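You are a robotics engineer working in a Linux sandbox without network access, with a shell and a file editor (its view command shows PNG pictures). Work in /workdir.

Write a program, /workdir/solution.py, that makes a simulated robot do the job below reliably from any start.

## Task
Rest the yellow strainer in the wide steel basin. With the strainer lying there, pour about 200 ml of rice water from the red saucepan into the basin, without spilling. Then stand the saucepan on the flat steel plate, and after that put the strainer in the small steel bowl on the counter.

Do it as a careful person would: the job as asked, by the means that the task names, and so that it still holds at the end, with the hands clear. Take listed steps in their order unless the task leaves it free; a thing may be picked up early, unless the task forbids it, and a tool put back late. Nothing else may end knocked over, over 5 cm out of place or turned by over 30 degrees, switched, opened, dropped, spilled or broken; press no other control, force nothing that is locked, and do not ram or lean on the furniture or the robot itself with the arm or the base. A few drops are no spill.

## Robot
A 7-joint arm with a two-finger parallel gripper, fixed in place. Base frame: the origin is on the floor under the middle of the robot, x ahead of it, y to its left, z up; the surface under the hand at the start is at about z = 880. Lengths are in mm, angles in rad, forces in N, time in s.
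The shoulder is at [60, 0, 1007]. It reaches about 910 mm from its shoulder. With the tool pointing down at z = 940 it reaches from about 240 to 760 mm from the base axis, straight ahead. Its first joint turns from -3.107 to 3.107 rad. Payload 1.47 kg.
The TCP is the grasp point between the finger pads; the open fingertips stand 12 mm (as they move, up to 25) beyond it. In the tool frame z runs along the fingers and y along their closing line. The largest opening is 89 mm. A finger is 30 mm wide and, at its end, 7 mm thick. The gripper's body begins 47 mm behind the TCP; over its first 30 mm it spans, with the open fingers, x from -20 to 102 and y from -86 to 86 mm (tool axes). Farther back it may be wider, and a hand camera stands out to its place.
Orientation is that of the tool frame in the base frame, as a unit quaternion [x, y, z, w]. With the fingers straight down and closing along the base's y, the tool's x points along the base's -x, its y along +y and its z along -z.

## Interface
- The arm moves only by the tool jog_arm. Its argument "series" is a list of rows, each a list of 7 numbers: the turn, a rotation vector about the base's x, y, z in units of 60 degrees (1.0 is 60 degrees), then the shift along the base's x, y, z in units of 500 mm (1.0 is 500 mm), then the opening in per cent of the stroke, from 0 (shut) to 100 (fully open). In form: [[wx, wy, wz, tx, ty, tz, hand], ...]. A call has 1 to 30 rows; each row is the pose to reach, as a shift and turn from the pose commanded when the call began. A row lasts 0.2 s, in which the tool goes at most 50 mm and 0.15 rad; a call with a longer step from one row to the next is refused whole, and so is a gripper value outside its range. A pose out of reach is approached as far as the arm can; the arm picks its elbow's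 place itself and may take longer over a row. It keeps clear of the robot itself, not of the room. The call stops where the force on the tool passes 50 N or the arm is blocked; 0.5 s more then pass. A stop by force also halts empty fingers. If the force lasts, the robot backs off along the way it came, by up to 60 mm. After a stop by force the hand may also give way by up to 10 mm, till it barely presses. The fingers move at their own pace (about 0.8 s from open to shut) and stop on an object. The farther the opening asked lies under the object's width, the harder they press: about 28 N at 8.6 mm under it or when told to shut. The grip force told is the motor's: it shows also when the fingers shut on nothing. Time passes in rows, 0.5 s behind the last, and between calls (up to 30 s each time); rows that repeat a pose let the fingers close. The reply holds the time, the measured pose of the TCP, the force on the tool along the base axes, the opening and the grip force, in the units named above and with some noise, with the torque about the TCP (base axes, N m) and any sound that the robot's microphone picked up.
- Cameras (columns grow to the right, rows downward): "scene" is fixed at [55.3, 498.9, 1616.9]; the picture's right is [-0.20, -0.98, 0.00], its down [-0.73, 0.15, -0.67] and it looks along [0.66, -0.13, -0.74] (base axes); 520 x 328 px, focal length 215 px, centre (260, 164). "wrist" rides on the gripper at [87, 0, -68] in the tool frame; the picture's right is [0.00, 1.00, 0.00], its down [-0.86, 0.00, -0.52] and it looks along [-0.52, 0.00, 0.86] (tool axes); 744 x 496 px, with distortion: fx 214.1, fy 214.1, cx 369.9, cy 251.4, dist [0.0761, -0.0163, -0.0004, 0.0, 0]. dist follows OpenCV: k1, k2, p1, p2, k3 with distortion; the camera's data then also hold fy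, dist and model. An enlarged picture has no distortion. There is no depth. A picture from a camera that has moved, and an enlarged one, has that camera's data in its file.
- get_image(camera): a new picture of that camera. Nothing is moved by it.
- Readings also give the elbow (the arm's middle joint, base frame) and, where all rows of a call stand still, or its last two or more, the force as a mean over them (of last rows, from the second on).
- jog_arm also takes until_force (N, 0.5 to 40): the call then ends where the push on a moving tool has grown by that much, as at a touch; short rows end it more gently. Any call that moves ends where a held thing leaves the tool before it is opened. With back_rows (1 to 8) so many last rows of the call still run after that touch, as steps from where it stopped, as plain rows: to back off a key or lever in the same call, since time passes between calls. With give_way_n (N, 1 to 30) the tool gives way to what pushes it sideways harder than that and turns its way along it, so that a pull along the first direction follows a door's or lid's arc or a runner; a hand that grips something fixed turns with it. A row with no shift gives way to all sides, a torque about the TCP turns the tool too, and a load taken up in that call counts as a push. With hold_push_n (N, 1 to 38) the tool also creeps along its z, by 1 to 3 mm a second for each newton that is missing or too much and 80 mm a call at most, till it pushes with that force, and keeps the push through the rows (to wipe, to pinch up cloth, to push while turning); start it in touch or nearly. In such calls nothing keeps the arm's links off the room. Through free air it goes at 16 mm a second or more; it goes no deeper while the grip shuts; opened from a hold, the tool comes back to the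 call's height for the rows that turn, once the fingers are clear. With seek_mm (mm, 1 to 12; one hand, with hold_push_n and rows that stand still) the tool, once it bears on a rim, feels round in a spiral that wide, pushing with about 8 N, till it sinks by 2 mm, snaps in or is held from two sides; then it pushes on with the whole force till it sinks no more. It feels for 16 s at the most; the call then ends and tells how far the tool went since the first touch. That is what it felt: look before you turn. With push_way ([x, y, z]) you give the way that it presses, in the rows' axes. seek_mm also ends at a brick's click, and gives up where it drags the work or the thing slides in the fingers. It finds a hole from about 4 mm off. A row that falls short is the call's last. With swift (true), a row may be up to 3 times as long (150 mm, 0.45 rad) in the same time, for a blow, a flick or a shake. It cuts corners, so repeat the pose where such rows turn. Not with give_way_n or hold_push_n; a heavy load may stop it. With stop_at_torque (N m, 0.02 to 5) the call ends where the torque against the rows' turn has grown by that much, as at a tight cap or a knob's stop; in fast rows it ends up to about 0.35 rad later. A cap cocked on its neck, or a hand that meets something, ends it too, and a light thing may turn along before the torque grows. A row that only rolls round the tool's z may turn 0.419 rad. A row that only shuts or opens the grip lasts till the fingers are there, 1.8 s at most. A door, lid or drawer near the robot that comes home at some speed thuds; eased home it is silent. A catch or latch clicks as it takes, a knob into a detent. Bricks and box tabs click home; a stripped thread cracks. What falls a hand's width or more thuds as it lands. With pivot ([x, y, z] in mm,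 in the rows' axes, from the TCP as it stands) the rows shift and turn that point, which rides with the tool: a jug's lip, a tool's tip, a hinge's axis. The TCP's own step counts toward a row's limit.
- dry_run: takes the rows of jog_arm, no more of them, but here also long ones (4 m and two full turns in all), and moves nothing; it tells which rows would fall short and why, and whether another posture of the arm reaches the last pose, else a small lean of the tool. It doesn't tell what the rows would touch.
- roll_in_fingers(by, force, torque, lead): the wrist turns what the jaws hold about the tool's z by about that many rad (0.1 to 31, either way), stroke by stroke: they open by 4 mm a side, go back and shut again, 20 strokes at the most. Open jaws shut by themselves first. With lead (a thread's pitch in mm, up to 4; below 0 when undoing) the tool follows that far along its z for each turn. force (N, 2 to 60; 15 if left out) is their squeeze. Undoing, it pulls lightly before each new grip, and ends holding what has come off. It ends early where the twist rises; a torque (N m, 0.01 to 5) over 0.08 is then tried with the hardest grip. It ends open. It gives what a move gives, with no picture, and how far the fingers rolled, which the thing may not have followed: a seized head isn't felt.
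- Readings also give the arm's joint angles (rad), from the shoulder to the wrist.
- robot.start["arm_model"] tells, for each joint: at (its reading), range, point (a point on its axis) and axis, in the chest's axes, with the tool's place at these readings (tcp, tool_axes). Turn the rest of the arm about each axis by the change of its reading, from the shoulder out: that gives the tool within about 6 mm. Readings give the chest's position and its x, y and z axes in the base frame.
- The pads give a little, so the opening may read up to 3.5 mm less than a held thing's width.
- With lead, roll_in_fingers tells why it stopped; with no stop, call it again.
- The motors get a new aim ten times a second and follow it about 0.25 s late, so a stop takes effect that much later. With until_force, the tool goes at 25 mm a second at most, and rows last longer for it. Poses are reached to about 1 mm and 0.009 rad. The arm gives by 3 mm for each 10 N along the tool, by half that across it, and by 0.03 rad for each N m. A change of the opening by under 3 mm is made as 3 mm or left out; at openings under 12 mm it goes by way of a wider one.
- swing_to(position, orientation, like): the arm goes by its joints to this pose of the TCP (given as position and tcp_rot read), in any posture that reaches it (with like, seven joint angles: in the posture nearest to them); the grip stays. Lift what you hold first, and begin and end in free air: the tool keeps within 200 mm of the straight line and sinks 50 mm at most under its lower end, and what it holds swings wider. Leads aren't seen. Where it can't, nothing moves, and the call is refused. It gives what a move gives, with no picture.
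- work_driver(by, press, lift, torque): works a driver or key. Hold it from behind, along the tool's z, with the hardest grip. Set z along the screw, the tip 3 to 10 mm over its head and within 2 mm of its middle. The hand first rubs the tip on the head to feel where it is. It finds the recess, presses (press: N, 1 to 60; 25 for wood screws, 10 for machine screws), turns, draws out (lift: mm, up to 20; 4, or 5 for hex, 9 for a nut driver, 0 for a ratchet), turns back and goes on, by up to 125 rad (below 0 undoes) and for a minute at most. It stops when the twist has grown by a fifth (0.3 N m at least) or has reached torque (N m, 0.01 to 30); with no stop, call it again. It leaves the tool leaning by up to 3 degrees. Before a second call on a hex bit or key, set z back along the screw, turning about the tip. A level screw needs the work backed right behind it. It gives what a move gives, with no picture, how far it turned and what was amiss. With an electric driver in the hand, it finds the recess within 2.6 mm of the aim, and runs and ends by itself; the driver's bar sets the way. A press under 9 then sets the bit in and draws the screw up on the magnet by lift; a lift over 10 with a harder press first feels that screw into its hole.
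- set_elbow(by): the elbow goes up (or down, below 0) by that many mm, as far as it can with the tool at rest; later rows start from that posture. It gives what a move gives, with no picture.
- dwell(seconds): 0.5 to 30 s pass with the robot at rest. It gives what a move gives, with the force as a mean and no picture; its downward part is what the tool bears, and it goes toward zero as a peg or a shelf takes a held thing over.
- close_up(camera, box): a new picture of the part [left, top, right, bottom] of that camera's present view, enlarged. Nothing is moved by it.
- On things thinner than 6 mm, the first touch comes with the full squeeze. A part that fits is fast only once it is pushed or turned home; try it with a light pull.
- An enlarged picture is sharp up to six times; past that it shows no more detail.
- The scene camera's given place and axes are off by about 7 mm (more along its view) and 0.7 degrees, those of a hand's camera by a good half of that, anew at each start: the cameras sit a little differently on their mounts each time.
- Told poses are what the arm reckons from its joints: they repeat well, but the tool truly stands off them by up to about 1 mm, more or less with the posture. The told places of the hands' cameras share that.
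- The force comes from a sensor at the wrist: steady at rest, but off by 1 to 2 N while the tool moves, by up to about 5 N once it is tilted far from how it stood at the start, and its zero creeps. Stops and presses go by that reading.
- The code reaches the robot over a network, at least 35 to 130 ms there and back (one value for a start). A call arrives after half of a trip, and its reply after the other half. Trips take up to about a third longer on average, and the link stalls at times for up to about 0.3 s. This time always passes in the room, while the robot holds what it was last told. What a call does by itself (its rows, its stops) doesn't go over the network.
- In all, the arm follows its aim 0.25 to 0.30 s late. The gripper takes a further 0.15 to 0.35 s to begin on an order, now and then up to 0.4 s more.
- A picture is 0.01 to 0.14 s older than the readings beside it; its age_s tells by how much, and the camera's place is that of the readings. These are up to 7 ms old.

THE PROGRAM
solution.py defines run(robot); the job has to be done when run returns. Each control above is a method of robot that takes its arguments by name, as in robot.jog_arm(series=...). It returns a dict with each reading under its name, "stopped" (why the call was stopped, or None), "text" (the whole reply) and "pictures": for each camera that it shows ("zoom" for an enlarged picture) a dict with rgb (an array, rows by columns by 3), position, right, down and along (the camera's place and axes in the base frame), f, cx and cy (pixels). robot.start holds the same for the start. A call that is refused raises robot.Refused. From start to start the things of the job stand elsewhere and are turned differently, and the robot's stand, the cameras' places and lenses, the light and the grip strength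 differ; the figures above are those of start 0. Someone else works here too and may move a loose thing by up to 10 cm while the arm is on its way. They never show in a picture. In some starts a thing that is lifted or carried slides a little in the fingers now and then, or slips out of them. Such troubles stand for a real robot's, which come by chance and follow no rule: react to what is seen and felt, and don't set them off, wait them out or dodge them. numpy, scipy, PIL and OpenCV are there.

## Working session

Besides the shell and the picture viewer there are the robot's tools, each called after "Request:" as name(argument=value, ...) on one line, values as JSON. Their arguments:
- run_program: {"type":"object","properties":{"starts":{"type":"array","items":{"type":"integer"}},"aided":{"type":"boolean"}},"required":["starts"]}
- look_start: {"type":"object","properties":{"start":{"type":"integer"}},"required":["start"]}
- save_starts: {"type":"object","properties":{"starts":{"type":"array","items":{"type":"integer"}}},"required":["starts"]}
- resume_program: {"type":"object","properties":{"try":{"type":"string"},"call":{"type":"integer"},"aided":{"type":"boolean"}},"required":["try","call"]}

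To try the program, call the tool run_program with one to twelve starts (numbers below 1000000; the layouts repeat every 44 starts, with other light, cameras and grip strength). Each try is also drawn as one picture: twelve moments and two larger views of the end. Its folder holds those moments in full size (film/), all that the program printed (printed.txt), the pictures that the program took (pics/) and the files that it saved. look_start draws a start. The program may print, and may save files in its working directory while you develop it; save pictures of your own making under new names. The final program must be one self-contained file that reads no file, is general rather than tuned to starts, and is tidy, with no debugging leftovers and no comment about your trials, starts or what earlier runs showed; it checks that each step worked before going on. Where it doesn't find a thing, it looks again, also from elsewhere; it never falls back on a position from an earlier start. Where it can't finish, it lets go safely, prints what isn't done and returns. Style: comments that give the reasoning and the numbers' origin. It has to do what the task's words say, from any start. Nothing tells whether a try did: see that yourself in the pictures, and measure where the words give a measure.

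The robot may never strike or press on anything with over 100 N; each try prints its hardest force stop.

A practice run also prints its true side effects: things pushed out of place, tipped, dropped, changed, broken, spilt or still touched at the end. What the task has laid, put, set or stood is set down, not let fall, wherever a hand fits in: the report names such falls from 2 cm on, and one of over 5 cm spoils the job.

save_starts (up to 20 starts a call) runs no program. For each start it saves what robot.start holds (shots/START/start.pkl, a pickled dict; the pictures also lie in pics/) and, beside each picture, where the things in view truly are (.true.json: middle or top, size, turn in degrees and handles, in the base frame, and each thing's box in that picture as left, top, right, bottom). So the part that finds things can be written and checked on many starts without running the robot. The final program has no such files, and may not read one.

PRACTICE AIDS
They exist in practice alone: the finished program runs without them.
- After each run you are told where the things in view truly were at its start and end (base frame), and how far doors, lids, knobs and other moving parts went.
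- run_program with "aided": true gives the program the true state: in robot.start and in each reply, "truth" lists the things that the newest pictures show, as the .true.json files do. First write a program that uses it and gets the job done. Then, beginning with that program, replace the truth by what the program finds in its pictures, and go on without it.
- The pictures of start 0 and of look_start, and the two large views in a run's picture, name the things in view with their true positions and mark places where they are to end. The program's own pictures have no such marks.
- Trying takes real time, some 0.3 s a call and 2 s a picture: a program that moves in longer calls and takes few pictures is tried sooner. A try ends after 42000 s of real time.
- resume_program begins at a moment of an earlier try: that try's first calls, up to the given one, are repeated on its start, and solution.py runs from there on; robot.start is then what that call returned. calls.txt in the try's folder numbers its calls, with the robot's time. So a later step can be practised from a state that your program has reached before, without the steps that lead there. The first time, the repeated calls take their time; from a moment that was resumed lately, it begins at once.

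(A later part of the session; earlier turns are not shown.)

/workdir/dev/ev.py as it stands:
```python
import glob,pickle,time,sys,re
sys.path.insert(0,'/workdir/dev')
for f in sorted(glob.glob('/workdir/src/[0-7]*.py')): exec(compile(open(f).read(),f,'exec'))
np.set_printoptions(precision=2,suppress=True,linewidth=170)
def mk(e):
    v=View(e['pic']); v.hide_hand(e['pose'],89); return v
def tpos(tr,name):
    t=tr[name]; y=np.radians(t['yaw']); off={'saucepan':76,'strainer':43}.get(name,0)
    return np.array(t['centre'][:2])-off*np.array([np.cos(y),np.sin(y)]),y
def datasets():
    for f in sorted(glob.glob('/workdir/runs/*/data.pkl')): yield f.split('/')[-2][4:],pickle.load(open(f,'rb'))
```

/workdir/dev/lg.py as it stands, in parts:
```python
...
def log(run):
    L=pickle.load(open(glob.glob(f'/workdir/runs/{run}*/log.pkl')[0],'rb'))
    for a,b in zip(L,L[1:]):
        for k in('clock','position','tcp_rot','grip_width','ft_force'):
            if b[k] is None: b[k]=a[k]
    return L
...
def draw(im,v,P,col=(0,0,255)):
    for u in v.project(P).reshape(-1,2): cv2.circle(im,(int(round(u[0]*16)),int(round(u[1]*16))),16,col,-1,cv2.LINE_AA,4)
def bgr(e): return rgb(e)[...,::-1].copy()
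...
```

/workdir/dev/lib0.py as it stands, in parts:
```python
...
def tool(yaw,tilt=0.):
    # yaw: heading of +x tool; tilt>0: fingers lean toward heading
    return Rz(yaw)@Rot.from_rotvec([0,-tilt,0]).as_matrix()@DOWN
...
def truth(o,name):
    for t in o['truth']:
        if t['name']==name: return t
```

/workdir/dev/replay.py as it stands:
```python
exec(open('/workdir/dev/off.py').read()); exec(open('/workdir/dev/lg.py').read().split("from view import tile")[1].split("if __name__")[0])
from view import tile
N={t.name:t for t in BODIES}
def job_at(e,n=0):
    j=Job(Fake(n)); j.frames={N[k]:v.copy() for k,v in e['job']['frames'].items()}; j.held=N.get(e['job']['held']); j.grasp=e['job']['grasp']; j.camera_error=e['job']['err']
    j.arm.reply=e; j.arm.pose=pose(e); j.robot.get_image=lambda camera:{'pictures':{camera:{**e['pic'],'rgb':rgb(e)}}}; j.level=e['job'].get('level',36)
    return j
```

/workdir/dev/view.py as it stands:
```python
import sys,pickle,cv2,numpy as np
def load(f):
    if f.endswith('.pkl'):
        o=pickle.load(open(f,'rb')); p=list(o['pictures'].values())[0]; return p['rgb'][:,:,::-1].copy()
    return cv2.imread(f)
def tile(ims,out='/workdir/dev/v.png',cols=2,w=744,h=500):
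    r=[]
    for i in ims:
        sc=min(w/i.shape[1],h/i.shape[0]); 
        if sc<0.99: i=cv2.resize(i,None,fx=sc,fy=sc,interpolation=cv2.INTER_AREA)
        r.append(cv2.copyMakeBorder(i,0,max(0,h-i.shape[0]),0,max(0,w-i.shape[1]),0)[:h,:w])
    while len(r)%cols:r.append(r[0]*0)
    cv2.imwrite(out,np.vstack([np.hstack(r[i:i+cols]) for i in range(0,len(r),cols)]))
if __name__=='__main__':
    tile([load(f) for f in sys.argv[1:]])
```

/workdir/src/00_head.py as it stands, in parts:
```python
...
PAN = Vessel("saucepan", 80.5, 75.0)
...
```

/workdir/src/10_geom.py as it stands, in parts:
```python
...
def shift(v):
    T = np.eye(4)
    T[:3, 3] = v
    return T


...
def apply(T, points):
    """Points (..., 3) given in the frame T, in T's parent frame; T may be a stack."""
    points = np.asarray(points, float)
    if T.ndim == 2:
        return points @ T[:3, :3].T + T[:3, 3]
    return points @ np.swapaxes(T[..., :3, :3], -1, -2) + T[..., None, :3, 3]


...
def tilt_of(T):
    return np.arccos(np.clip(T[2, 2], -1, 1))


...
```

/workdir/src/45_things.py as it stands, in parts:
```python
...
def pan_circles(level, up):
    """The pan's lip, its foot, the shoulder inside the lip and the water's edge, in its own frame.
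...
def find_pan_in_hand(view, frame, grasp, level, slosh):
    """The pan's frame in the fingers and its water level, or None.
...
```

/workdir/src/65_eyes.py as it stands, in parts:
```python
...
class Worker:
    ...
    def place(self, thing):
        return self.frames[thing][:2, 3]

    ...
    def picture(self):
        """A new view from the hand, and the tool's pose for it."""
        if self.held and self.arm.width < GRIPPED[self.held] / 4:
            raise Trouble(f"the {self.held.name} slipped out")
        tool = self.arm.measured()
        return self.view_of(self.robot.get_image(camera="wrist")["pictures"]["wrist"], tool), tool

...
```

View /workdir/runs/024_start5/film.png

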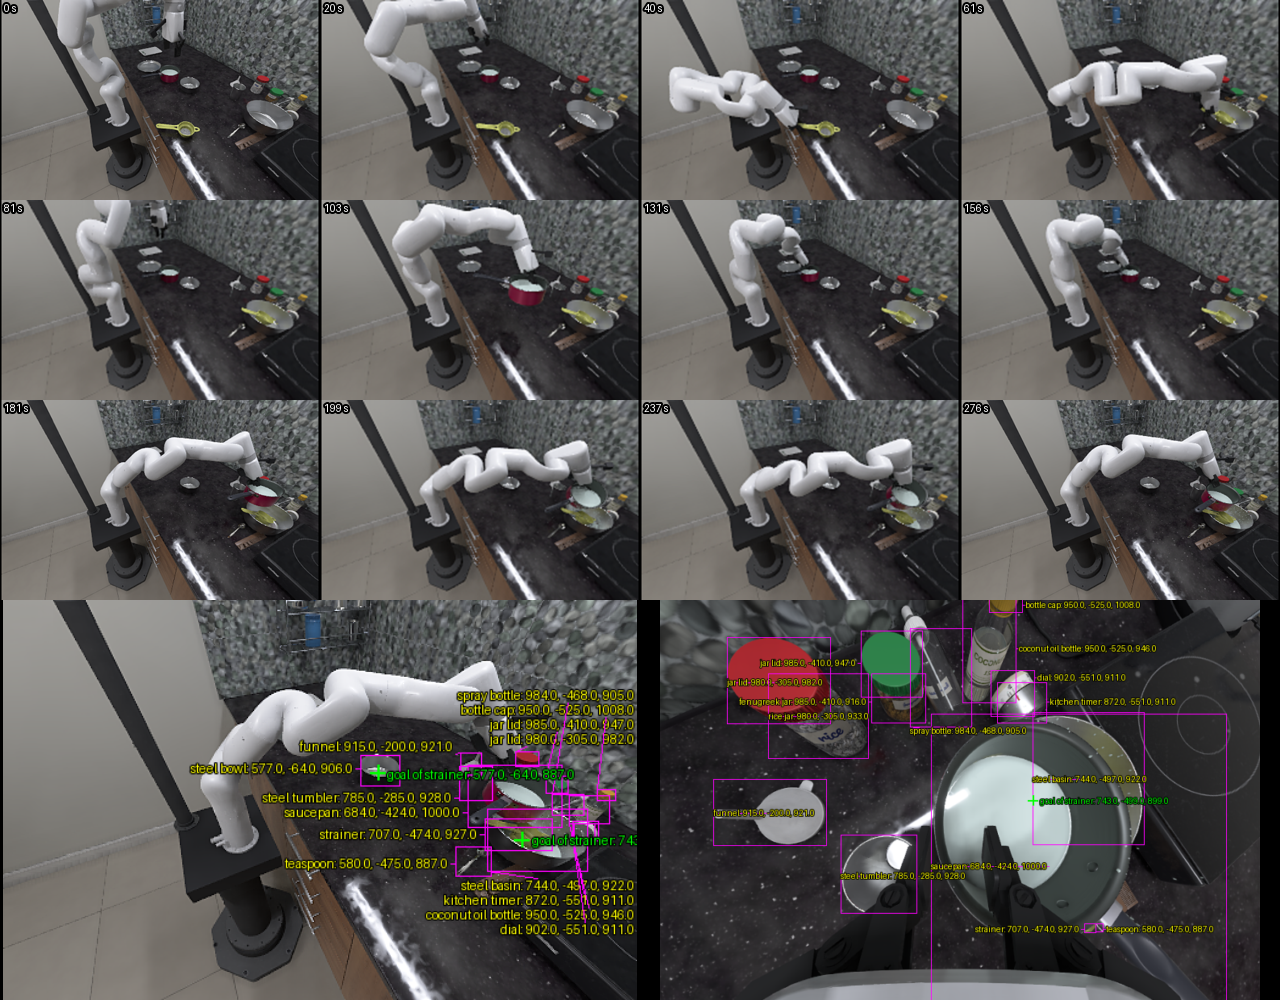

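```bash
cd /workdir; python3 dev/lg.py 024_start5 80 280; for r in runs/024*; do echo $r; tail -1 $r/printed.txt; done
```

```text
43 84 jog  ['go', 'go'] [ 520  203 1039] 33.1 [-0.2, -0.2, 0.4] 
44 85 jog  ['go', 'go'] [521 203 980] 33.1 [-0.2, 0.0, 0.4] 
45 85 get 13 ['picture', 'glance'] [521 203 980] 33.1 [-0.2, 0.0, 0.4] 
46 88 jog  ['feel', 'take'] [551 185 931] 33.1 [-0.4, -0.4, 0.3] 
47 90 jog  ['grip', 'take'] [550 185 931] 7.2 [-1.08, -0.64, 0.49] 
48 91 dwe  ['rest', 'take'] [551 185 931] 7.2 [-1.27, -0.18, 0.6] 
49 93 jog  ['move', 'take'] [551 185 956] 8.3 [-0.1, -0.7, -8.1] 
50 93 get 14 ['picture', 'glance'] [551 185 956] 8.3 [-0.1, -0.7, -8.1] 
51 96 jog  ['go', 'go'] [ 551  186 1074] 8.3 [-0.3, -0.1, -8.5] 
52 97 jog  ['go', 'go'] [ 556  188 1074] 8.3 [-0.4, -0.7, -8.3] 
53 103 jog  ['go', 'go'] [ 489 -312 1127] 8.3 [-0.3, -0.2, -8.0] 
54 106 jog  ['go', 'go'] [ 576 -374 1127] 8.3 [-0.4, -0.1, -8.3] 
55 106 get 15 ['picture', 'glance'] [ 576 -374 1127] 8.3 [-0.4, -0.1, -8.3] 
56 110 jog  ['go', 'go'] [ 775 -357 1060] 8.6 [-0.2, -0.3, -8.1] 
57 111 jog  ['go', 'go'] [ 775 -357 1052] 8.6 [-0.3, -0.3, -8.1] 
58 111 get 16 ['picture', 'glance'] [ 775 -357 1052] 8.6 [-0.3, -0.3, -8.1] 
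59 113 jog  ['go', 'go'] [ 775 -357 1071] 8.6 [-0.5, -0.3, -8.3] 
60 117 jog  ['go', 'go'] [ 534 -236 1071] 8.6 [-0.3, -0.4, -8.3] 
61 123 jog  ['go', 'go'] [ 556  186 1067] 8.6 [-0.4, -0.3, -8.0] 
62 124 jog  ['go', 'go'] [ 550  184 1067] 8.6 [-0.5, -0.4, -7.9] 
63 126 jog  ['go', 'go'] [550 184 976] 8.6 [-0.1, -0.1, -8.0] 
64 126 get 17 ['picture', 'glance'] [550 184 976] 8.6 [-0.1, -0.1, -8.0] 
65 129 jog  ['feel', 'set_down'] [550 184 943] 8.6 [-0.3, -0.1, -8.0] 
66 131 jog  ['feel', 'set_down'] [550 184 932] 8.6 [-0.7, -0.9, -6.3] stopped in row 11: the force o
67 133 jog  ['grip', 'release'] [550 184 932] 32.4 [-0.42, -0.5, -1.49] 
68 134 dwe  ['rest', 'release'] [550 184 932] 32.4 [-0.21, -0.25, 0.07] 
69 135 jog  ['move', 'release'] [522 208 979] 32.4 [0.0, 0.0, 0.2] 
70 137 dwe  ['rest', 'recover'] [522 208 979] 32.4 [-0.18, -0.04, 0.15] 
71 138 jog  ['grip', 'recover'] [522 208 979] 32.4 [-0.16, -0.03, 0.15] 
72 140 jog  ['move', 'recover'] [ 522  208 1041] 32.4 [-0.5, -0.3, -0.2] 
73 140 jog  ['grip', 'take'] [ 522  207 1041] 32.4 [-0.42, -0.28, -0.22] 
74 144 jog  ['go', 'go'] [ 442  100 1182] 32.4 [-0.2, -0.1, 0.5] 
75 144 get 18 ['picture', 'glance'] [ 442  100 1182] 32.4 [-0.2, -0.1, 0.5] 
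76 150 jog  ['go', 'go'] [ 522  203 1038] 32.4 [-0.2, -0.5, 0.2] 
77 152 jog  ['go', 'go'] [521 203 980] 32.4 [-0.1, -0.4, 0.0] 
78 152 get 19 ['picture', 'glance'] [521 203 980] 32.4 [-0.1, -0.4, 0.0] 
79 155 jog  ['feel', 'take'] [551 186 930] 32.4 [-0.4, -0.3, 0.3] 
80 156 jog  ['grip', 'take'] [551 184 930] 7.6 [-1.4, -1.55, 0.3] 
81 157 dwe  ['rest', 'take'] [551 185 930] 7.6 [-1.28, -1.81, 0.23] 
82 159 jog  ['move', 'take'] [551 186 955] 7.6 [-0.5, -0.3, -8.2] 
83 159 get 20 ['picture', 'glance'] [551 186 955] 7.6 [-0.5, -0.3, -8.2] 
84 162 jog  ['go', 'go'] [ 551  186 1062] 7.6 [-0.3, -0.4, -8.1] 
85 163 jog  ['go', 'go'] [ 556  188 1063] 7.6 [-0.3, -0.6, -8.2] 
86 170 jog  ['go', 'go'] [ 490 -312 1130] 7.6 [-0.5, 0.1, -8.1] 
87 172 jog  ['go', 'go'] [ 577 -374 1131] 9.4 [-0.5, 0.0, -8.0] 
88 172 get 21 ['picture', 'glance'] [ 577 -374 1131] 9.4 [-0.5, 0.0, -8.0] 
89 178 jog  ['go', 'go'] [ 776 -356 1060] 9.7 [-0.3, -0.1, -8.0] 
90 179 jog  ['go', 'go'] [ 776 -357 1046] 9.7 [-0.3, -0.2, -7.8] 
91 179 get 22 ['picture', 'glance'] [ 776 -357 1046] 9.7 [-0.3, -0.2, -7.8] 
92 181 jog  ['go', 'go'] [ 776 -356 1050] 9.7 [-0.6, -0.4, -8.4] 
93 181 get 23 ['picture', 'glance'] [ 776 -356 1050] 9.7 [-0.6, -0.4, -8.4] 
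94 181 get 24 ['moved_from_afar', 'still_there'] [ 776 -356 1050] 9.7 [-0.6, -0.4, -8.4] 
95 183 jog  ['go', 'go'] [ 796 -371 1049] 9.7 [-0.4, -0.1, -8.3] 
96 183 get 25 ['picture', 'glance'] [ 796 -371 1049] 9.7 [-0.4, -0.1, -8.3] 
97 183 get 26 ['moved_from_afar', 'still_there'] [ 796 -371 1049] 9.7 [-0.4, -0.1, -8.3] 
98 185 jog  ['go', 'go'] [ 796 -372 1038] 9.7 [-0.5, -0.6, -8.0] 
99 185 get 27 ['picture', 'glance'] [ 796 -372 1038] 9.7 [-0.5, -0.6, -8.0] 
100 185 get 28 ['moved_from_afar', 'still_there'] [ 796 -372 1038] 9.7 [-0.5, -0.6, -8.0] 
101 188 jog  ['tilt', 'pour'] [ 798 -369 1045] 9.7 [-0.2, -0.4, -8.0] 
102 190 dwe  ['rest', 'gauge'] [ 798 -369 1045] 9.7 [-0.17, -0.24, -8.02] 
103 190 get 29 ['picture', 'gauge'] [ 798 -369 1045] 9.7 [-0.2, -0.3, -8.1] 
104 193 jog  ['tilt', 'tip'] [ 795 -373 1054] 9.7 [-0.1, -0.1, -8.2] 
105 199 jog  ['tilt', 'tip'] [ 790 -382 1073] 9.7 [-0.4, -0.3, -8.0] 
106 202 jog  ['tilt', 'tip'] [ 787 -387 1078] 9.4 [-0.6, -0.3, -7.0] 
107 202 clo 30 ['_tilt', 'tip'] [ 787 -387 1078] 9.4 [-0.6, -0.3, -7.0] 
108 208 jog  ['tilt', 'tip'] [ 798 -370 1044] 8.3 [-0.6, 0.0, -6.7] 
109 211 dwe  ['rest', 'gauge'] [ 798 -370 1044] 8.3 [-0.5, -0.12, -7.0] 
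110 211 get 31 ['picture', 'gauge'] [ 798 -370 1044] 8.3 [-0.6, -0.1, -7.0] 
111 212 jog  ['move', 'tip'] [ 797 -370 1046] 8.3 [-0.3, -0.2, -7.5] 
112 216 jog  ['tilt', 'tip'] [ 794 -376 1061] 8.3 [-0.5, -0.4, -7.2] 
113 223 jog  ['tilt', 'tip'] [ 787 -388 1078] 7.6 [-0.5, -0.3, -7.1] 
114 226 jog  ['tilt', 'tip'] [ 782 -394 1084] 7.6 [-0.5, -0.4, -6.6] 
115 226 clo 32 ['_tilt', 'tip'] [ 782 -394 1084] 7.6 [-0.5, -0.4, -6.6] 
116 232 jog  ['tilt', 'tip'] [ 797 -370 1047] 7.6 [-0.6, -0.5, -6.4] 
117 234 dwe  ['rest', 'gauge'] [ 797 -370 1047] 7.6 [-0.74, -0.53, -6.68] 
118 234 get 33 ['picture', 'gauge'] [ 797 -370 1047] 7.6 [-0.8, -0.5, -6.6] 
119 237 jog  ['tilt', 'tip'] [ 791 -381 1067] 7.6 [-0.5, -0.5, -6.5] 
120 244 jog  ['tilt', 'tip'] [ 783 -392 1082] 7.6 [-0.5, -0.2, -6.4] 
121 246 jog  ['tilt', 'tip'] [ 780 -396 1085] 7.6 [-0.1, -0.2, -6.0] 
122 246 clo 34 ['_tilt', 'tip'] [ 780 -396 1085] 7.6 [-0.1, -0.2, -6.0] 
123 252 jog  ['tilt', 'tip'] [ 796 -371 1050] 7.6 [-0.5, 0.0, -6.0] 
124 254 dwe  ['rest', 'gauge'] [ 796 -371 1050] 7.6 [-0.5, -0.2, -5.85] 
125 254 get 35 ['picture', 'gauge'] [ 796 -371 1050] 7.6 [-0.5, -0.2, -5.8] 
126 257 jog  ['move', 'pour'] [ 795 -372 1043] 7.6 [-0.5, -0.2, -5.8] 
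127 259 dwe  ['rest', 'recover'] [ 795 -372 1043] 7.6 [-0.35, -0.12, -5.83] 
128 260 dwe  ['rest', 'recover'] [ 795 -372 1043] 7.6 [-0.33, -0.13, -5.8] 
129 263 dwe  ['rest', 'recover'] [ 795 -372 1043] 7.6 [-0.33, -0.12, -5.83] 
130 264 dwe  ['rest', 'recover'] [ 795 -372 1043] 7.6 [-0.3, -0.1, -5.81] 
131 267 jog  ['feel', 'lower'] [ 794 -372 1007] 7.6 [-0.1, -0.5, -2.6] stopped in row 12: the force o
132 269 jog  ['grip', 'release'] [ 795 -371 1011] 33.1 [-0.11, 0.48, 1.3] 
133 270 dwe  ['rest', 'release'] [ 795 -371 1011] 33.1 [0.03, 0.96, 2.77] 
134 272 jog  ['move', 'release'] [ 770 -348 1055] 33.5 [-0.2, 0.9, 0.6] 
135 274 dwe  ['rest', 'recover'] [ 770 -349 1055] 33.1 [-0.29, 0.47, 0.39] 
136 275 jog  ['grip', 'recover'] [ 770 -349 1055] 33.1 [-0.42, 0.28, 0.13] 
137 276 jog  ['move', 'recover'] [ 770 -349 1055] 33.1 [-0.43, 0.24, 0.03] 
runs/024_start1
52:str phi0 r130 tw180 lean0 w25.3 | 102:sau phi-90 r72 tw0 lean-0 w5.3 | L35.6=0ml 7.64N | tip40.6 | L24.8=170ml 5.92N | tip41.2 | L23.7=189ml 5.46N | 155:sau phi-90 r72 tw1 lean-1 w5.3 | 168:slid 25mm 5deg | 229:str phi0 r133 tw180 lean-20 w25.3 | end 260
runs/024_start12
44:str phi-0 r133 tw180 lean-20 w25.2 | 99:sau phi-90 r73 tw-179 lean1 w5.7 | L35.6=0ml 8.34N | tip40.6 | L24.3=178ml 6.40N | tip40.8 | L23.4=193ml 6.05N | 161:sau phi-90 r71 tw-180 lean0 w5.2 | 228:str phi0 r133 tw180 lean-20 w25.2 | end 264
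runs/024_start20
48:TROUBLE the fingers missed the strainer | 82:str phi0 r133 tw180 lean-20 w25.3 | 127:sau phi-60 r71 tw27 lean-14 w7.0 | afar2 | L35.6=0ml 8.66N | tip40.6 | L24.3=180ml 6.55N | 168:sau phi-60 r71 tw28 lean-12 w6.7 | 237:str phi0 r133 tw180 lean-20 w25.3 | end 265
runs/024_start22
51:str phi0 r127 tw-0 lean-20 w25.2 | afar6 | 110:sau phi60 r72 tw149 lean-0 w4.8 | L35.4=0ml 8.41N | tip40.8 | L23.9=181ml 6.00N | 149:sau phi60 r72 tw149 lean-0 w4.8 | 211:str phi0 r133 tw180 lean-20 w25.2 | end 248
runs/024_start24
44:str phi0 r127 tw-0 lean-20 w25.2 | afar4 | 104:sau phi-115 r72 tw156 lean0 w4.8 | L35.8=0ml 8.76N | tip40.5 | L24.7=175ml 6.90N | tip40.8 | L23.9=188ml 6.65N | 168:sau phi-115 r72 tw156 lean0 w4.8 | 236:str phi-0 r133 tw180 lean-20 w25.2 | end 263
runs/024_start27
51:str phi0 r133 tw180 lean-20 w25.2 | 64:slid 28mm 8deg | 89:TROUBLE the saucepan is not to be seen | 119:sau phi-115 r72 tw159 lean-35 w8.4 | 127:slid 32mm 7deg | 133:slid 16mm 4deg | afar3 | afar4 | L35.6=0ml 8.82N | tip40.6 | L25.8=155ml 7.01N | tip42.1 | L23.2=196ml 6.56N | 178:sau phi-115 r72 tw159 lean-24 w8.4 | 202:slid 31mm 8deg | 202:TROUBLE there is no clear way within reach | 204:sau phi-115 r72 tw158 lean-16 w7.6 | 221:slid 19mm 4deg | 221:TROUBLE there is no clear way within reach | 227:slid 18mm 4deg | 237:TROUBLE a move ended early (fell short) | 242:TROUBLE there is no clear way within reach | 285:TROUBLE the fingers missed the saucepan | end 293
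runs/024_start31
47:str phi0 r133 tw180 lean-20 w25.2 | 56:slid 19mm 5deg | 98:sau phi115 r72 tw24 lean0 w4.8 | L35.5=0ml 8.17N | tip40.7 | L24.2=179ml 6.22N | tip40.8 | L23.3=194ml 6.16N | 166:sau phi116 r71 tw24 lean-0 w4.8 | 230:str phi0 r133 tw180 lean-20 w25.2 | end 260
runs/024_start4
50:str phi-0 r133 tw180 lean-20 w25.2 | 99:slid 15mm 3deg | 99:sau phi60 r72 tw-31 lean-37 w7.7 | afar2 | L34.7=0ml 8.07N | tip41.4 | L23.8=172ml 6.12N | tip41.9 | L21.8=204ml 6.01N | 163:sau phi60 r70 tw-30 lean-35 w7.7 | 223:str phi0 r133 tw180 lean-20 w25.2 | end 261
runs/024_start5
43:str phi0 r135 tw180 lean-35 w25.2 | 93:slid 17mm 8deg | 93:sau phi-115 r71 tw161 lean-39 w8.3 | 106:slid 10mm 6deg | 111:slid 11mm 2deg | 135:TROUBLE the saucepan slid toward the fingertips | 159:slid 26mm 5deg | 159:sau phi-115 r72 tw154 lean-39 w7.6 | 172:slid 38mm 9deg | 179:slid 10mm 2deg | 181:slid 29mm 7deg | afar6 | 183:slid 12mm 5deg | afar6 | afar6 | L34.7=0ml 8.02N | tip41.4 | L31.1=56ml 7.00N | tip46.0 | L28.6=95ml 6.68N | tip46.0 | L28.3=100ml 5.85N | 257:TROUBLE only 100 ml are poured | 259:TROUBLE there is no clear way within reach | 260:sau phi-115 r71 tw158 lean-36 w7.6 | 260:TROUBLE there is no clear way within reach | 263:TROUBLE there is no clear way within reach | 264:TROUBLE there is no clear way within reach | end 276
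runs/024_start6
44:str phi-0 r127 tw0 lean-20 w25.2 | afar6 | 98:sau phi90 r72 tw180 lean-0 w5.5 | L35.3=0ml 9.19N | tip40.9 | L24.2=176ml 7.32N | tip41.2 | L23.7=184ml 7.04N | 152:sau phi90 r72 tw180 lean-0 w5.2 | 172:slid 20mm 4deg | 203:str phi0 r133 tw180 lean-20 w25.2 | end 236
runs/024_start8
46:str phi0 r127 tw-0 lean-20 w25.2 | afar7 | 110:sau phi90 r71 tw-180 lean-0 w5.6 | L35.7=0ml 8.22N | tip40.5 | L24.8=172ml 6.32N | tip41.1 | L23.7=189ml 6.22N | 167:sau phi90 r71 tw-180 lean0 w5.2 | 248:str phi0 r133 tw180 lean-20 w25.2 | end 287
runs/024_start9
50:str phi0 r130 tw180 lean0 w25.2 | 58:slid 22mm 6deg | 94:sau phi90 r72 tw180 lean-0 w5.6 | 107:slid 31mm 6deg | L39.2=0ml 7.84N | tip37.5 | L29.1=160ml 6.45N | tip38.7 | L26.2=206ml 6.26N | 151:sau phi90 r72 tw-179 lean4 w6.5 | 204:str phi0 r133 tw180 lean-20 w25.2 | 222:slid 40mm 11deg | 236:slid 16mm 5deg | end 256
```

```bash
cd /workdir; cat dev/off.py dev/ev.py dev/view.py; cat dev/t13.py
```

```text
exec(open('/workdir/dev/ev.py').read())
import json
class Fake:
    class Refused(Exception): pass
    def __init__(s,n): s.start=pickle.load(open(f'/workdir/shots/{n}/start.pkl','rb'))
def truth_of(n):
    tr={}
    for f in glob.glob(f'/workdir/shots/{n}/pics/*.true.json'):
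        d=json.load(open(f)); d=d if isinstance(d,list) else d.get('things',d)
        for t in d: tr[t['name']]=t
    return tr
def job_of(n):
    j=Job(Fake(n)); tr=truth_of(n)
    for th in BODIES:
        if th.name not in tr: return None
        p,y=tpos(tr,th.name); j.frames[th]=standing(p,y,COUNTER+(40 if th is STRAINER else 0))
    return j
import glob,pickle,time,sys,re
sys.path.insert(0,'/workdir/dev')
for f in sorted(glob.glob('/workdir/src/[0-7]*.py')): exec(compile(open(f).read(),f,'exec'))
np.set_printoptions(precision=2,suppress=True,linewidth=170)
def mk(e):
    v=View(e['pic']); v.hide_hand(e['pose'],89); return v
def tpos(tr,name):
    t=tr[name]; y=np.radians(t['yaw']); off={'saucepan':76,'strainer':43}.get(name,0)
    return np.array(t['centre'][:2])-off*np.array([np.cos(y),np.sin(y)]),y
def datasets():
    for f in sorted(glob.glob('/workdir/runs/*/data.pkl')): yield f.split('/')[-2][4:],pickle.load(open(f,'rb'))
import sys,pickle,cv2,numpy as np
def load(f):
    if f.endswith('.pkl'):
        o=pickle.load(open(f,'rb')); p=list(o['pictures'].values())[0]; return p['rgb'][:,:,::-1].copy()
    return cv2.imread(f)
def tile(ims,out='/workdir/dev/v.png',cols=2,w=744,h=500):
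    r=[]
    for i in ims:
        sc=min(w/i.shape[1],h/i.shape[0]); 
        if sc<0.99: i=cv2.resize(i,None,fx=sc,fy=sc,interpolation=cv2.INTER_AREA)
        r.append(cv2.copyMakeBorder(i,0,max(0,h-i.shape[0]),0,max(0,w-i.shape[1]),0)[:h,:w])
    while len(r)%cols:r.append(r[0]*0)
    cv2.imwrite(out,np.vstack([np.hstack(r[i:i+cols]) for i in range(0,len(r),cols)]))
if __name__=='__main__':
    tile([load(f) for f in sys.argv[1:]])
exec(open('/workdir/dev/lg.py').read().split("if __name__")[0])
for r in sys.argv[1].split(','):
    L=log(r); G=None; print(r)
    for i,e in enumerate(L):
        if 'pic' in e and e['job']['held']=='saucepan' and e['call']=='get_image':
            if G is None: G=e['job']['grasp']
            t=truth(e).get('saucepan'); T=pose(e)@np.linalg.inv(G); B=pose(e)@np.linalg.inv(e['job']['grasp'])
            if t is None: continue
            print(' ',i,round(e['clock']),'tilt',t['tilt'],'nom',round(np.degrees(tilt_of(T))),'d',((np.array(t['centre'])-apply(T,[76,0,42]))@T[:3,:3]).round(),'yaw',round(np.degrees(wrap(np.radians(t['yaw'])-heading_of(T)))),'w',e['grip_width'],'| belief off',round(displacement(PAN,T,B)))
```

```bash
cd /workdir
cat > dev/t14.py <<'E'
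exec(open('/workdir/dev/replay.py').read())
def body_centre(F):
    return apply(F,[76,0,42])
for r in sys.argv[1].split(','):
    L=log(r+'/'[:0]) if False else pickle.load(open(f'/workdir/runs/{r}/log.pkl','rb')); print(r); ims=[]
    for i,e in enumerate(L):
        if 'pic' in e and e['call']=='get_image' and e['camera']=='wrist':
            t=truth(e).get('saucepan'); j=job_at(e); v,tool=j.picture()
            if e['job']['held']=='saucepan':
                F=tool@np.linalg.inv(j.grasp); f=find_pan_in_hand(v,F,j.grasp,j.level,0.01 if 'gauge' in e['stack'] else 0.15)
            elif 'still_there' in e['stack'] and t and np.linalg.norm(tool[:2,3]-j.place(PAN))<130 and 'take' in e['stack'] and e['grip_width']<40:
                F=j.frames[PAN]; f=find_pan_in_hand(v,F,shift([72,0,46]),j.level,0.05)
            else: continue
            if not f: print('  ',i,'none'); continue
            print('  ',i,round(e['clock']),e['stack'][1:3],f"L{f[1]:.1f} tilt {np.degrees(tilt_of(f[0])):.1f} true {t and t['tilt']}",t and ((np.array(t['centre'])-body_centre(f[0]))@f[0][:3,:3]).round(),'pinch',(np.linalg.inv(f[0])@tool)[:3,3].round(),'w',e['grip_width'])
            im=bgr(e); draw(im,v,apply(f[0],pan_circles(f[1],f[0][2,:3]))[[0,3]][:,::2]); ims.append((i,im))
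    if len(sys.argv)>2: tile([im for i,im in ims if str(i) in sys.argv[2].split(',')])
E
python3 dev/t14.py 024_start5 103,110,118,125; python3 dev/t14.py 024_start9,024_start27,024_start4,024_start6,024_start1
```

```text
024_start5
   45 85 ['glance', '_g'] L38.6 tilt 0.6 true 0 [-0. -0.  1.] pinch [ -2. -82. 101.] w 33.1
   50 93 ['glance', '_g'] L37.1 tilt 8.3 true 2 [-0. -0. -2.] pinch [-30. -65.  46.] w 8.3
   55 106 ['glance', '_g'] L35.1 tilt 5.8 true 7 [-0. -1. -2.] pinch [-30. -64.  50.] w 8.3
   58 111 ['glance', '_g'] L44.7 tilt 1.7 true 1 [-2.  1.  5.] pinch [-30. -64.  57.] w 8.6
   64 126 ['glance', '_g'] L38.7 tilt 2.4 true 3 [ 1. -1.  3.] pinch [-30. -64.  51.] w 8.6
   78 152 ['glance', '_g'] L37.8 tilt 0.5 true 0 [0. 1. 0.] pinch [ -2. -82. 100.] w 32.4
   83 159 ['glance', '_g'] L32.8 tilt 4.7 true 1 [-2. -1. -9.] pinch [-30. -65.  51.] w 7.6
   88 172 ['glance', '_g'] L35.1 tilt 8.9 true 10 [-1.  1. -2.] pinch [-30. -65.  50.] w 9.4
   91 179 ['glance', '_g'] L42.2 tilt 2.0 true 2 [-1.  1.  5.] pinch [-30. -65.  55.] w 9.7
   93 181 ['glance', '_g'] L40.4 tilt 6.9 true 3 [-1. -0. -5.] pinch [-30. -65.  59.] w 9.7
   96 183 ['glance', '_g'] L39.6 tilt 5.0 true 8 [-2.  3. -5.] pinch [-30. -65.  48.] w 9.7
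   99 185 ['glance', '_g'] L37.1 tilt 1.7 true 7 [-1.  2. -6.] pinch [-30. -65.  46.] w 9.7
   103 190 ['gauge', 'pour'] L34.7 tilt 14.5 true 12 [-1.  2. -6.] pinch [-30. -65.  45.] w 9.7
   110 211 ['gauge', 'pour'] L31.1 tilt 12.2 true 10 [ 1. -0.  1.] pinch [-29. -65.  47.] w 8.3
   118 234 ['gauge', 'pour'] L28.6 tilt 11.1 true 8 [-0.  1.  2.] pinch [-29. -65.  51.] w 7.6
   125 254 ['gauge', 'pour'] L28.3 tilt 13.4 true 11 [0. 0. 4.] pinch [-29. -64.  53.] w 7.6
024_start9
   42 86 ['glance', '_g'] L37.3 tilt 0.4 true 0 [-0. -0. -1.] pinch [ -0.  77. 104.] w 33.2
   47 94 ['glance', '_g'] L36.3 tilt 0.7 true 1 [ 0.  0. -1.] pinch [-0. 72. 46.] w 5.6
   50 100 ['glance', '_g'] L35.7 tilt 0.2 true 0 [-0.  0. -1.] pinch [-0. 72. 45.] w 5.6
   53 107 ['glance', '_g'] L42.1 tilt 5.6 true 5 [-2.  0.  4.] pinch [-1. 73. 53.] w 6.5
   55 109 ['glance', '_g'] L40.6 tilt 0.1 true 2 [-2.  0.  4.] pinch [-1. 73. 54.] w 6.5
   58 114 ['gauge', 'pour'] L39.2 tilt 14.3 true 13 [-1.  1.  4.] pinch [-0. 73. 52.] w 6.5
   65 132 ['gauge', 'pour'] L29.1 tilt 13.0 true 13 [ 0.  1. -1.] pinch [-0. 72. 50.] w 6.5
   72 149 ['gauge', 'pour'] L26.2 tilt 14.1 true 14 [-0.  0. -1.] pinch [-0. 72. 49.] w 6.5
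   77 162 ['glance', '_g'] L15.7 tilt 1.1 true 1 [ 1.  1. -5.] pinch [-0. 71. 48.] w 6.5
   81 175 ['glance', '_g'] L26.8 tilt 0.8 true 1 [-0.  1. -1.] pinch [-0. 72. 50.] w 6.5
024_start27
   68 111 ['glance', '_g'] L39.3 tilt 2.7 true 0 [ 3.  2. -2.] pinch [  3. -84. 103.] w 33.1
   73 119 ['glance', '_g'] L34.2 tilt 2.7 true 3 [-0.  3. -3.] pinch [-30. -65.  49.] w 8.4
   76 127 ['glance', '_g'] L36.1 tilt 6.8 true 7 [1. 5. 0.] pinch [-30. -64.  53.] w 8.8
   79 133 ['glance', '_g'] L35.0 tilt 3.4 true 4 [-0.  7. -1.] pinch [-31. -65.  53.] w 8.8
   82 135 ['glance', '_g'] L35.6 tilt 0.4 true 1 [ 0.  5. -0.] pinch [-31. -65.  54.] w 8.8
   86 140 ['gauge', 'pour'] L35.6 tilt 13.9 true 14 [1. 7. 0.] pinch [-31. -65.  54.] w 8.8
   93 160 ['gauge', 'pour'] L25.8 tilt 13.2 true 13 [1. 6. 0.] pinch [-30. -65.  54.] w 8.4
   99 176 ['gauge', 'pour'] L23.2 tilt 14.2 true 14 [-0.  6.  1.] pinch [-31. -65.  54.] w 8.4
   105 187 ['glance', '_g'] L22.8 tilt 0.4 true 1 [0. 6. 1.] pinch [-31. -65.  55.] w 8.4
   110 202 ['glance', '_g'] L21.0 tilt 8.4 true 9 [-0.  6. -1.] pinch [-31. -65.  55.] w 7.6
   116 221 ['glance', '_g'] L21.8 tilt 4.4 true 5 [1. 4. 0.] pinch [-31. -66.  57.] w 7.6
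   120 227 ['glance', '_g'] L23.5 tilt 4.3 true 4 [1. 4. 1.] pinch [-31. -65.  58.] w 7.9
   154 283 ['glance', '_g'] L22.9 tilt 0.5 true 0 [-85.  77.  -0.] pinch [  0.  83. 100.] w 32.9
024_start4
   44 91 ['glance', '_g'] L38.4 tilt 0.3 true 0 [-1. -1. -0.] pinch [  9.  83. 100.] w 33.1
   49 99 ['glance', '_g'] L35.3 tilt 2.5 true 1 [-0.  2.  4.] pinch [35. 62. 53.] w 7.7
   54 112 ['glance', '_g'] L35.7 tilt 0.5 true 2 [-1.  0.  5.] pinch [35. 62. 54.] w 7.7
   57 118 ['glance', '_g'] L35.3 tilt 1.3 true 3 [-0.  1.  3.] pinch [35. 62. 53.] w 7.7
   61 124 ['gauge', 'pour'] L34.7 tilt 14.5 true 15 [-0.  1.  3.] pinch [35. 62. 51.] w 7.7
   68 143 ['gauge', 'pour'] L23.8 tilt 19.2 true 14 [-2. -1.  4.] pinch [35. 61. 47.] w 7.7
   75 161 ['gauge', 'pour'] L21.8 tilt 10.4 true 10 [-0. -1. -0.] pinch [35. 60. 50.] w 7.7
   81 174 ['glance', '_g'] L19.9 tilt 1.3 true 1 [-0. -1. -0.] pinch [35. 60. 49.] w 7.7
   86 186 ['glance', '_g'] L23.4 tilt 1.0 true 2 [ 1. -1. -1.] pinch [35. 60. 49.] w 7.7
024_start6
   46 90 ['glance', '_g'] L37.5 tilt 0.4 true 0 [0. 1. 1.] pinch [  0.  78. 105.] w 33.1
   51 98 ['glance', '_g'] L37.4 tilt 1.0 true 1 [ 0.  1. -0.] pinch [-0. 72. 46.] w 5.5
   54 103 ['glance', '_g'] L37.1 tilt 0.2 true 0 [-0.  1.  0.] pinch [-0. 72. 47.] w 5.5
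   57 109 ['glance', '_g'] L37.8 tilt 0.2 true 1 [-0. -1.  0.] pinch [-0. 72. 47.] w 5.5
   60 115 ['gauge', 'pour'] L35.3 tilt 13.8 true 14 [-0.  0.  1.] pinch [-0. 72. 47.] w 5.5
   67 134 ['gauge', 'pour'] L24.2 tilt 14.3 true 14 [0. 1. 1.] pinch [ 0. 72. 47.] w 5.2
   73 150 ['gauge', 'pour'] L23.7 tilt 13.9 true 14 [0. 0. 1.] pinch [ 0. 72. 47.] w 5.2
   80 166 ['glance', '_g'] L23.0 tilt 0.6 true 0 [-1.  0.  0.] pinch [ 0. 72. 47.] w 5.2
   83 172 ['glance', '_g'] L24.4 tilt 3.9 true 5 [-1.  0. -1.] pinch [ 0. 72. 49.] w 5.5
   85 173 ['glance', '_g'] L22.3 tilt 0.5 true 1 [-1.  1. -0.] pinch [ 0. 72. 50.] w 5.5
024_start1
   44 94 ['glance', '_g'] L37.6 tilt 0.4 true 0 [-1. -1. -0.] pinch [  1. -77. 105.] w 33.2
   49 102 ['glance', '_g'] L35.9 tilt 0.8 true 1 [-0. -2.  1.] pinch [ -0. -72.  46.] w 5.3
   52 108 ['glance', '_g'] L34.4 tilt 1.2 true 1 [-1. -3. -0.] pinch [ -0. -72.  49.] w 5.5
   55 113 ['glance', '_g'] L37.3 tilt 0.9 true 0 [ 0. -3.  1.] pinch [  0. -72.  49.] w 5.5
   58 118 ['gauge', 'pour'] L35.6 tilt 13.5 true 13 [-1. -3.  0.] pinch [  0. -72.  49.] w 5.5
   65 137 ['gauge', 'pour'] L24.8 tilt 14.2 true 14 [-1. -2.  1.] pinch [  0. -72.  49.] w 5.3
   71 153 ['gauge', 'pour'] L23.7 tilt 14.1 true 14 [-1. -2.  1.] pinch [  0. -72.  49.] w 5.3
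   78 168 ['glance', '_g'] L20.5 tilt 5.6 true 6 [-0. -5. -0.] pinch [  0. -73.  51.] w 5.9
   85 191 ['glance', '_g'] L22.2 tilt 0.8 true 0 [ 0. -6.  1.] pinch [  0. -73.  51.] w 5.9
```

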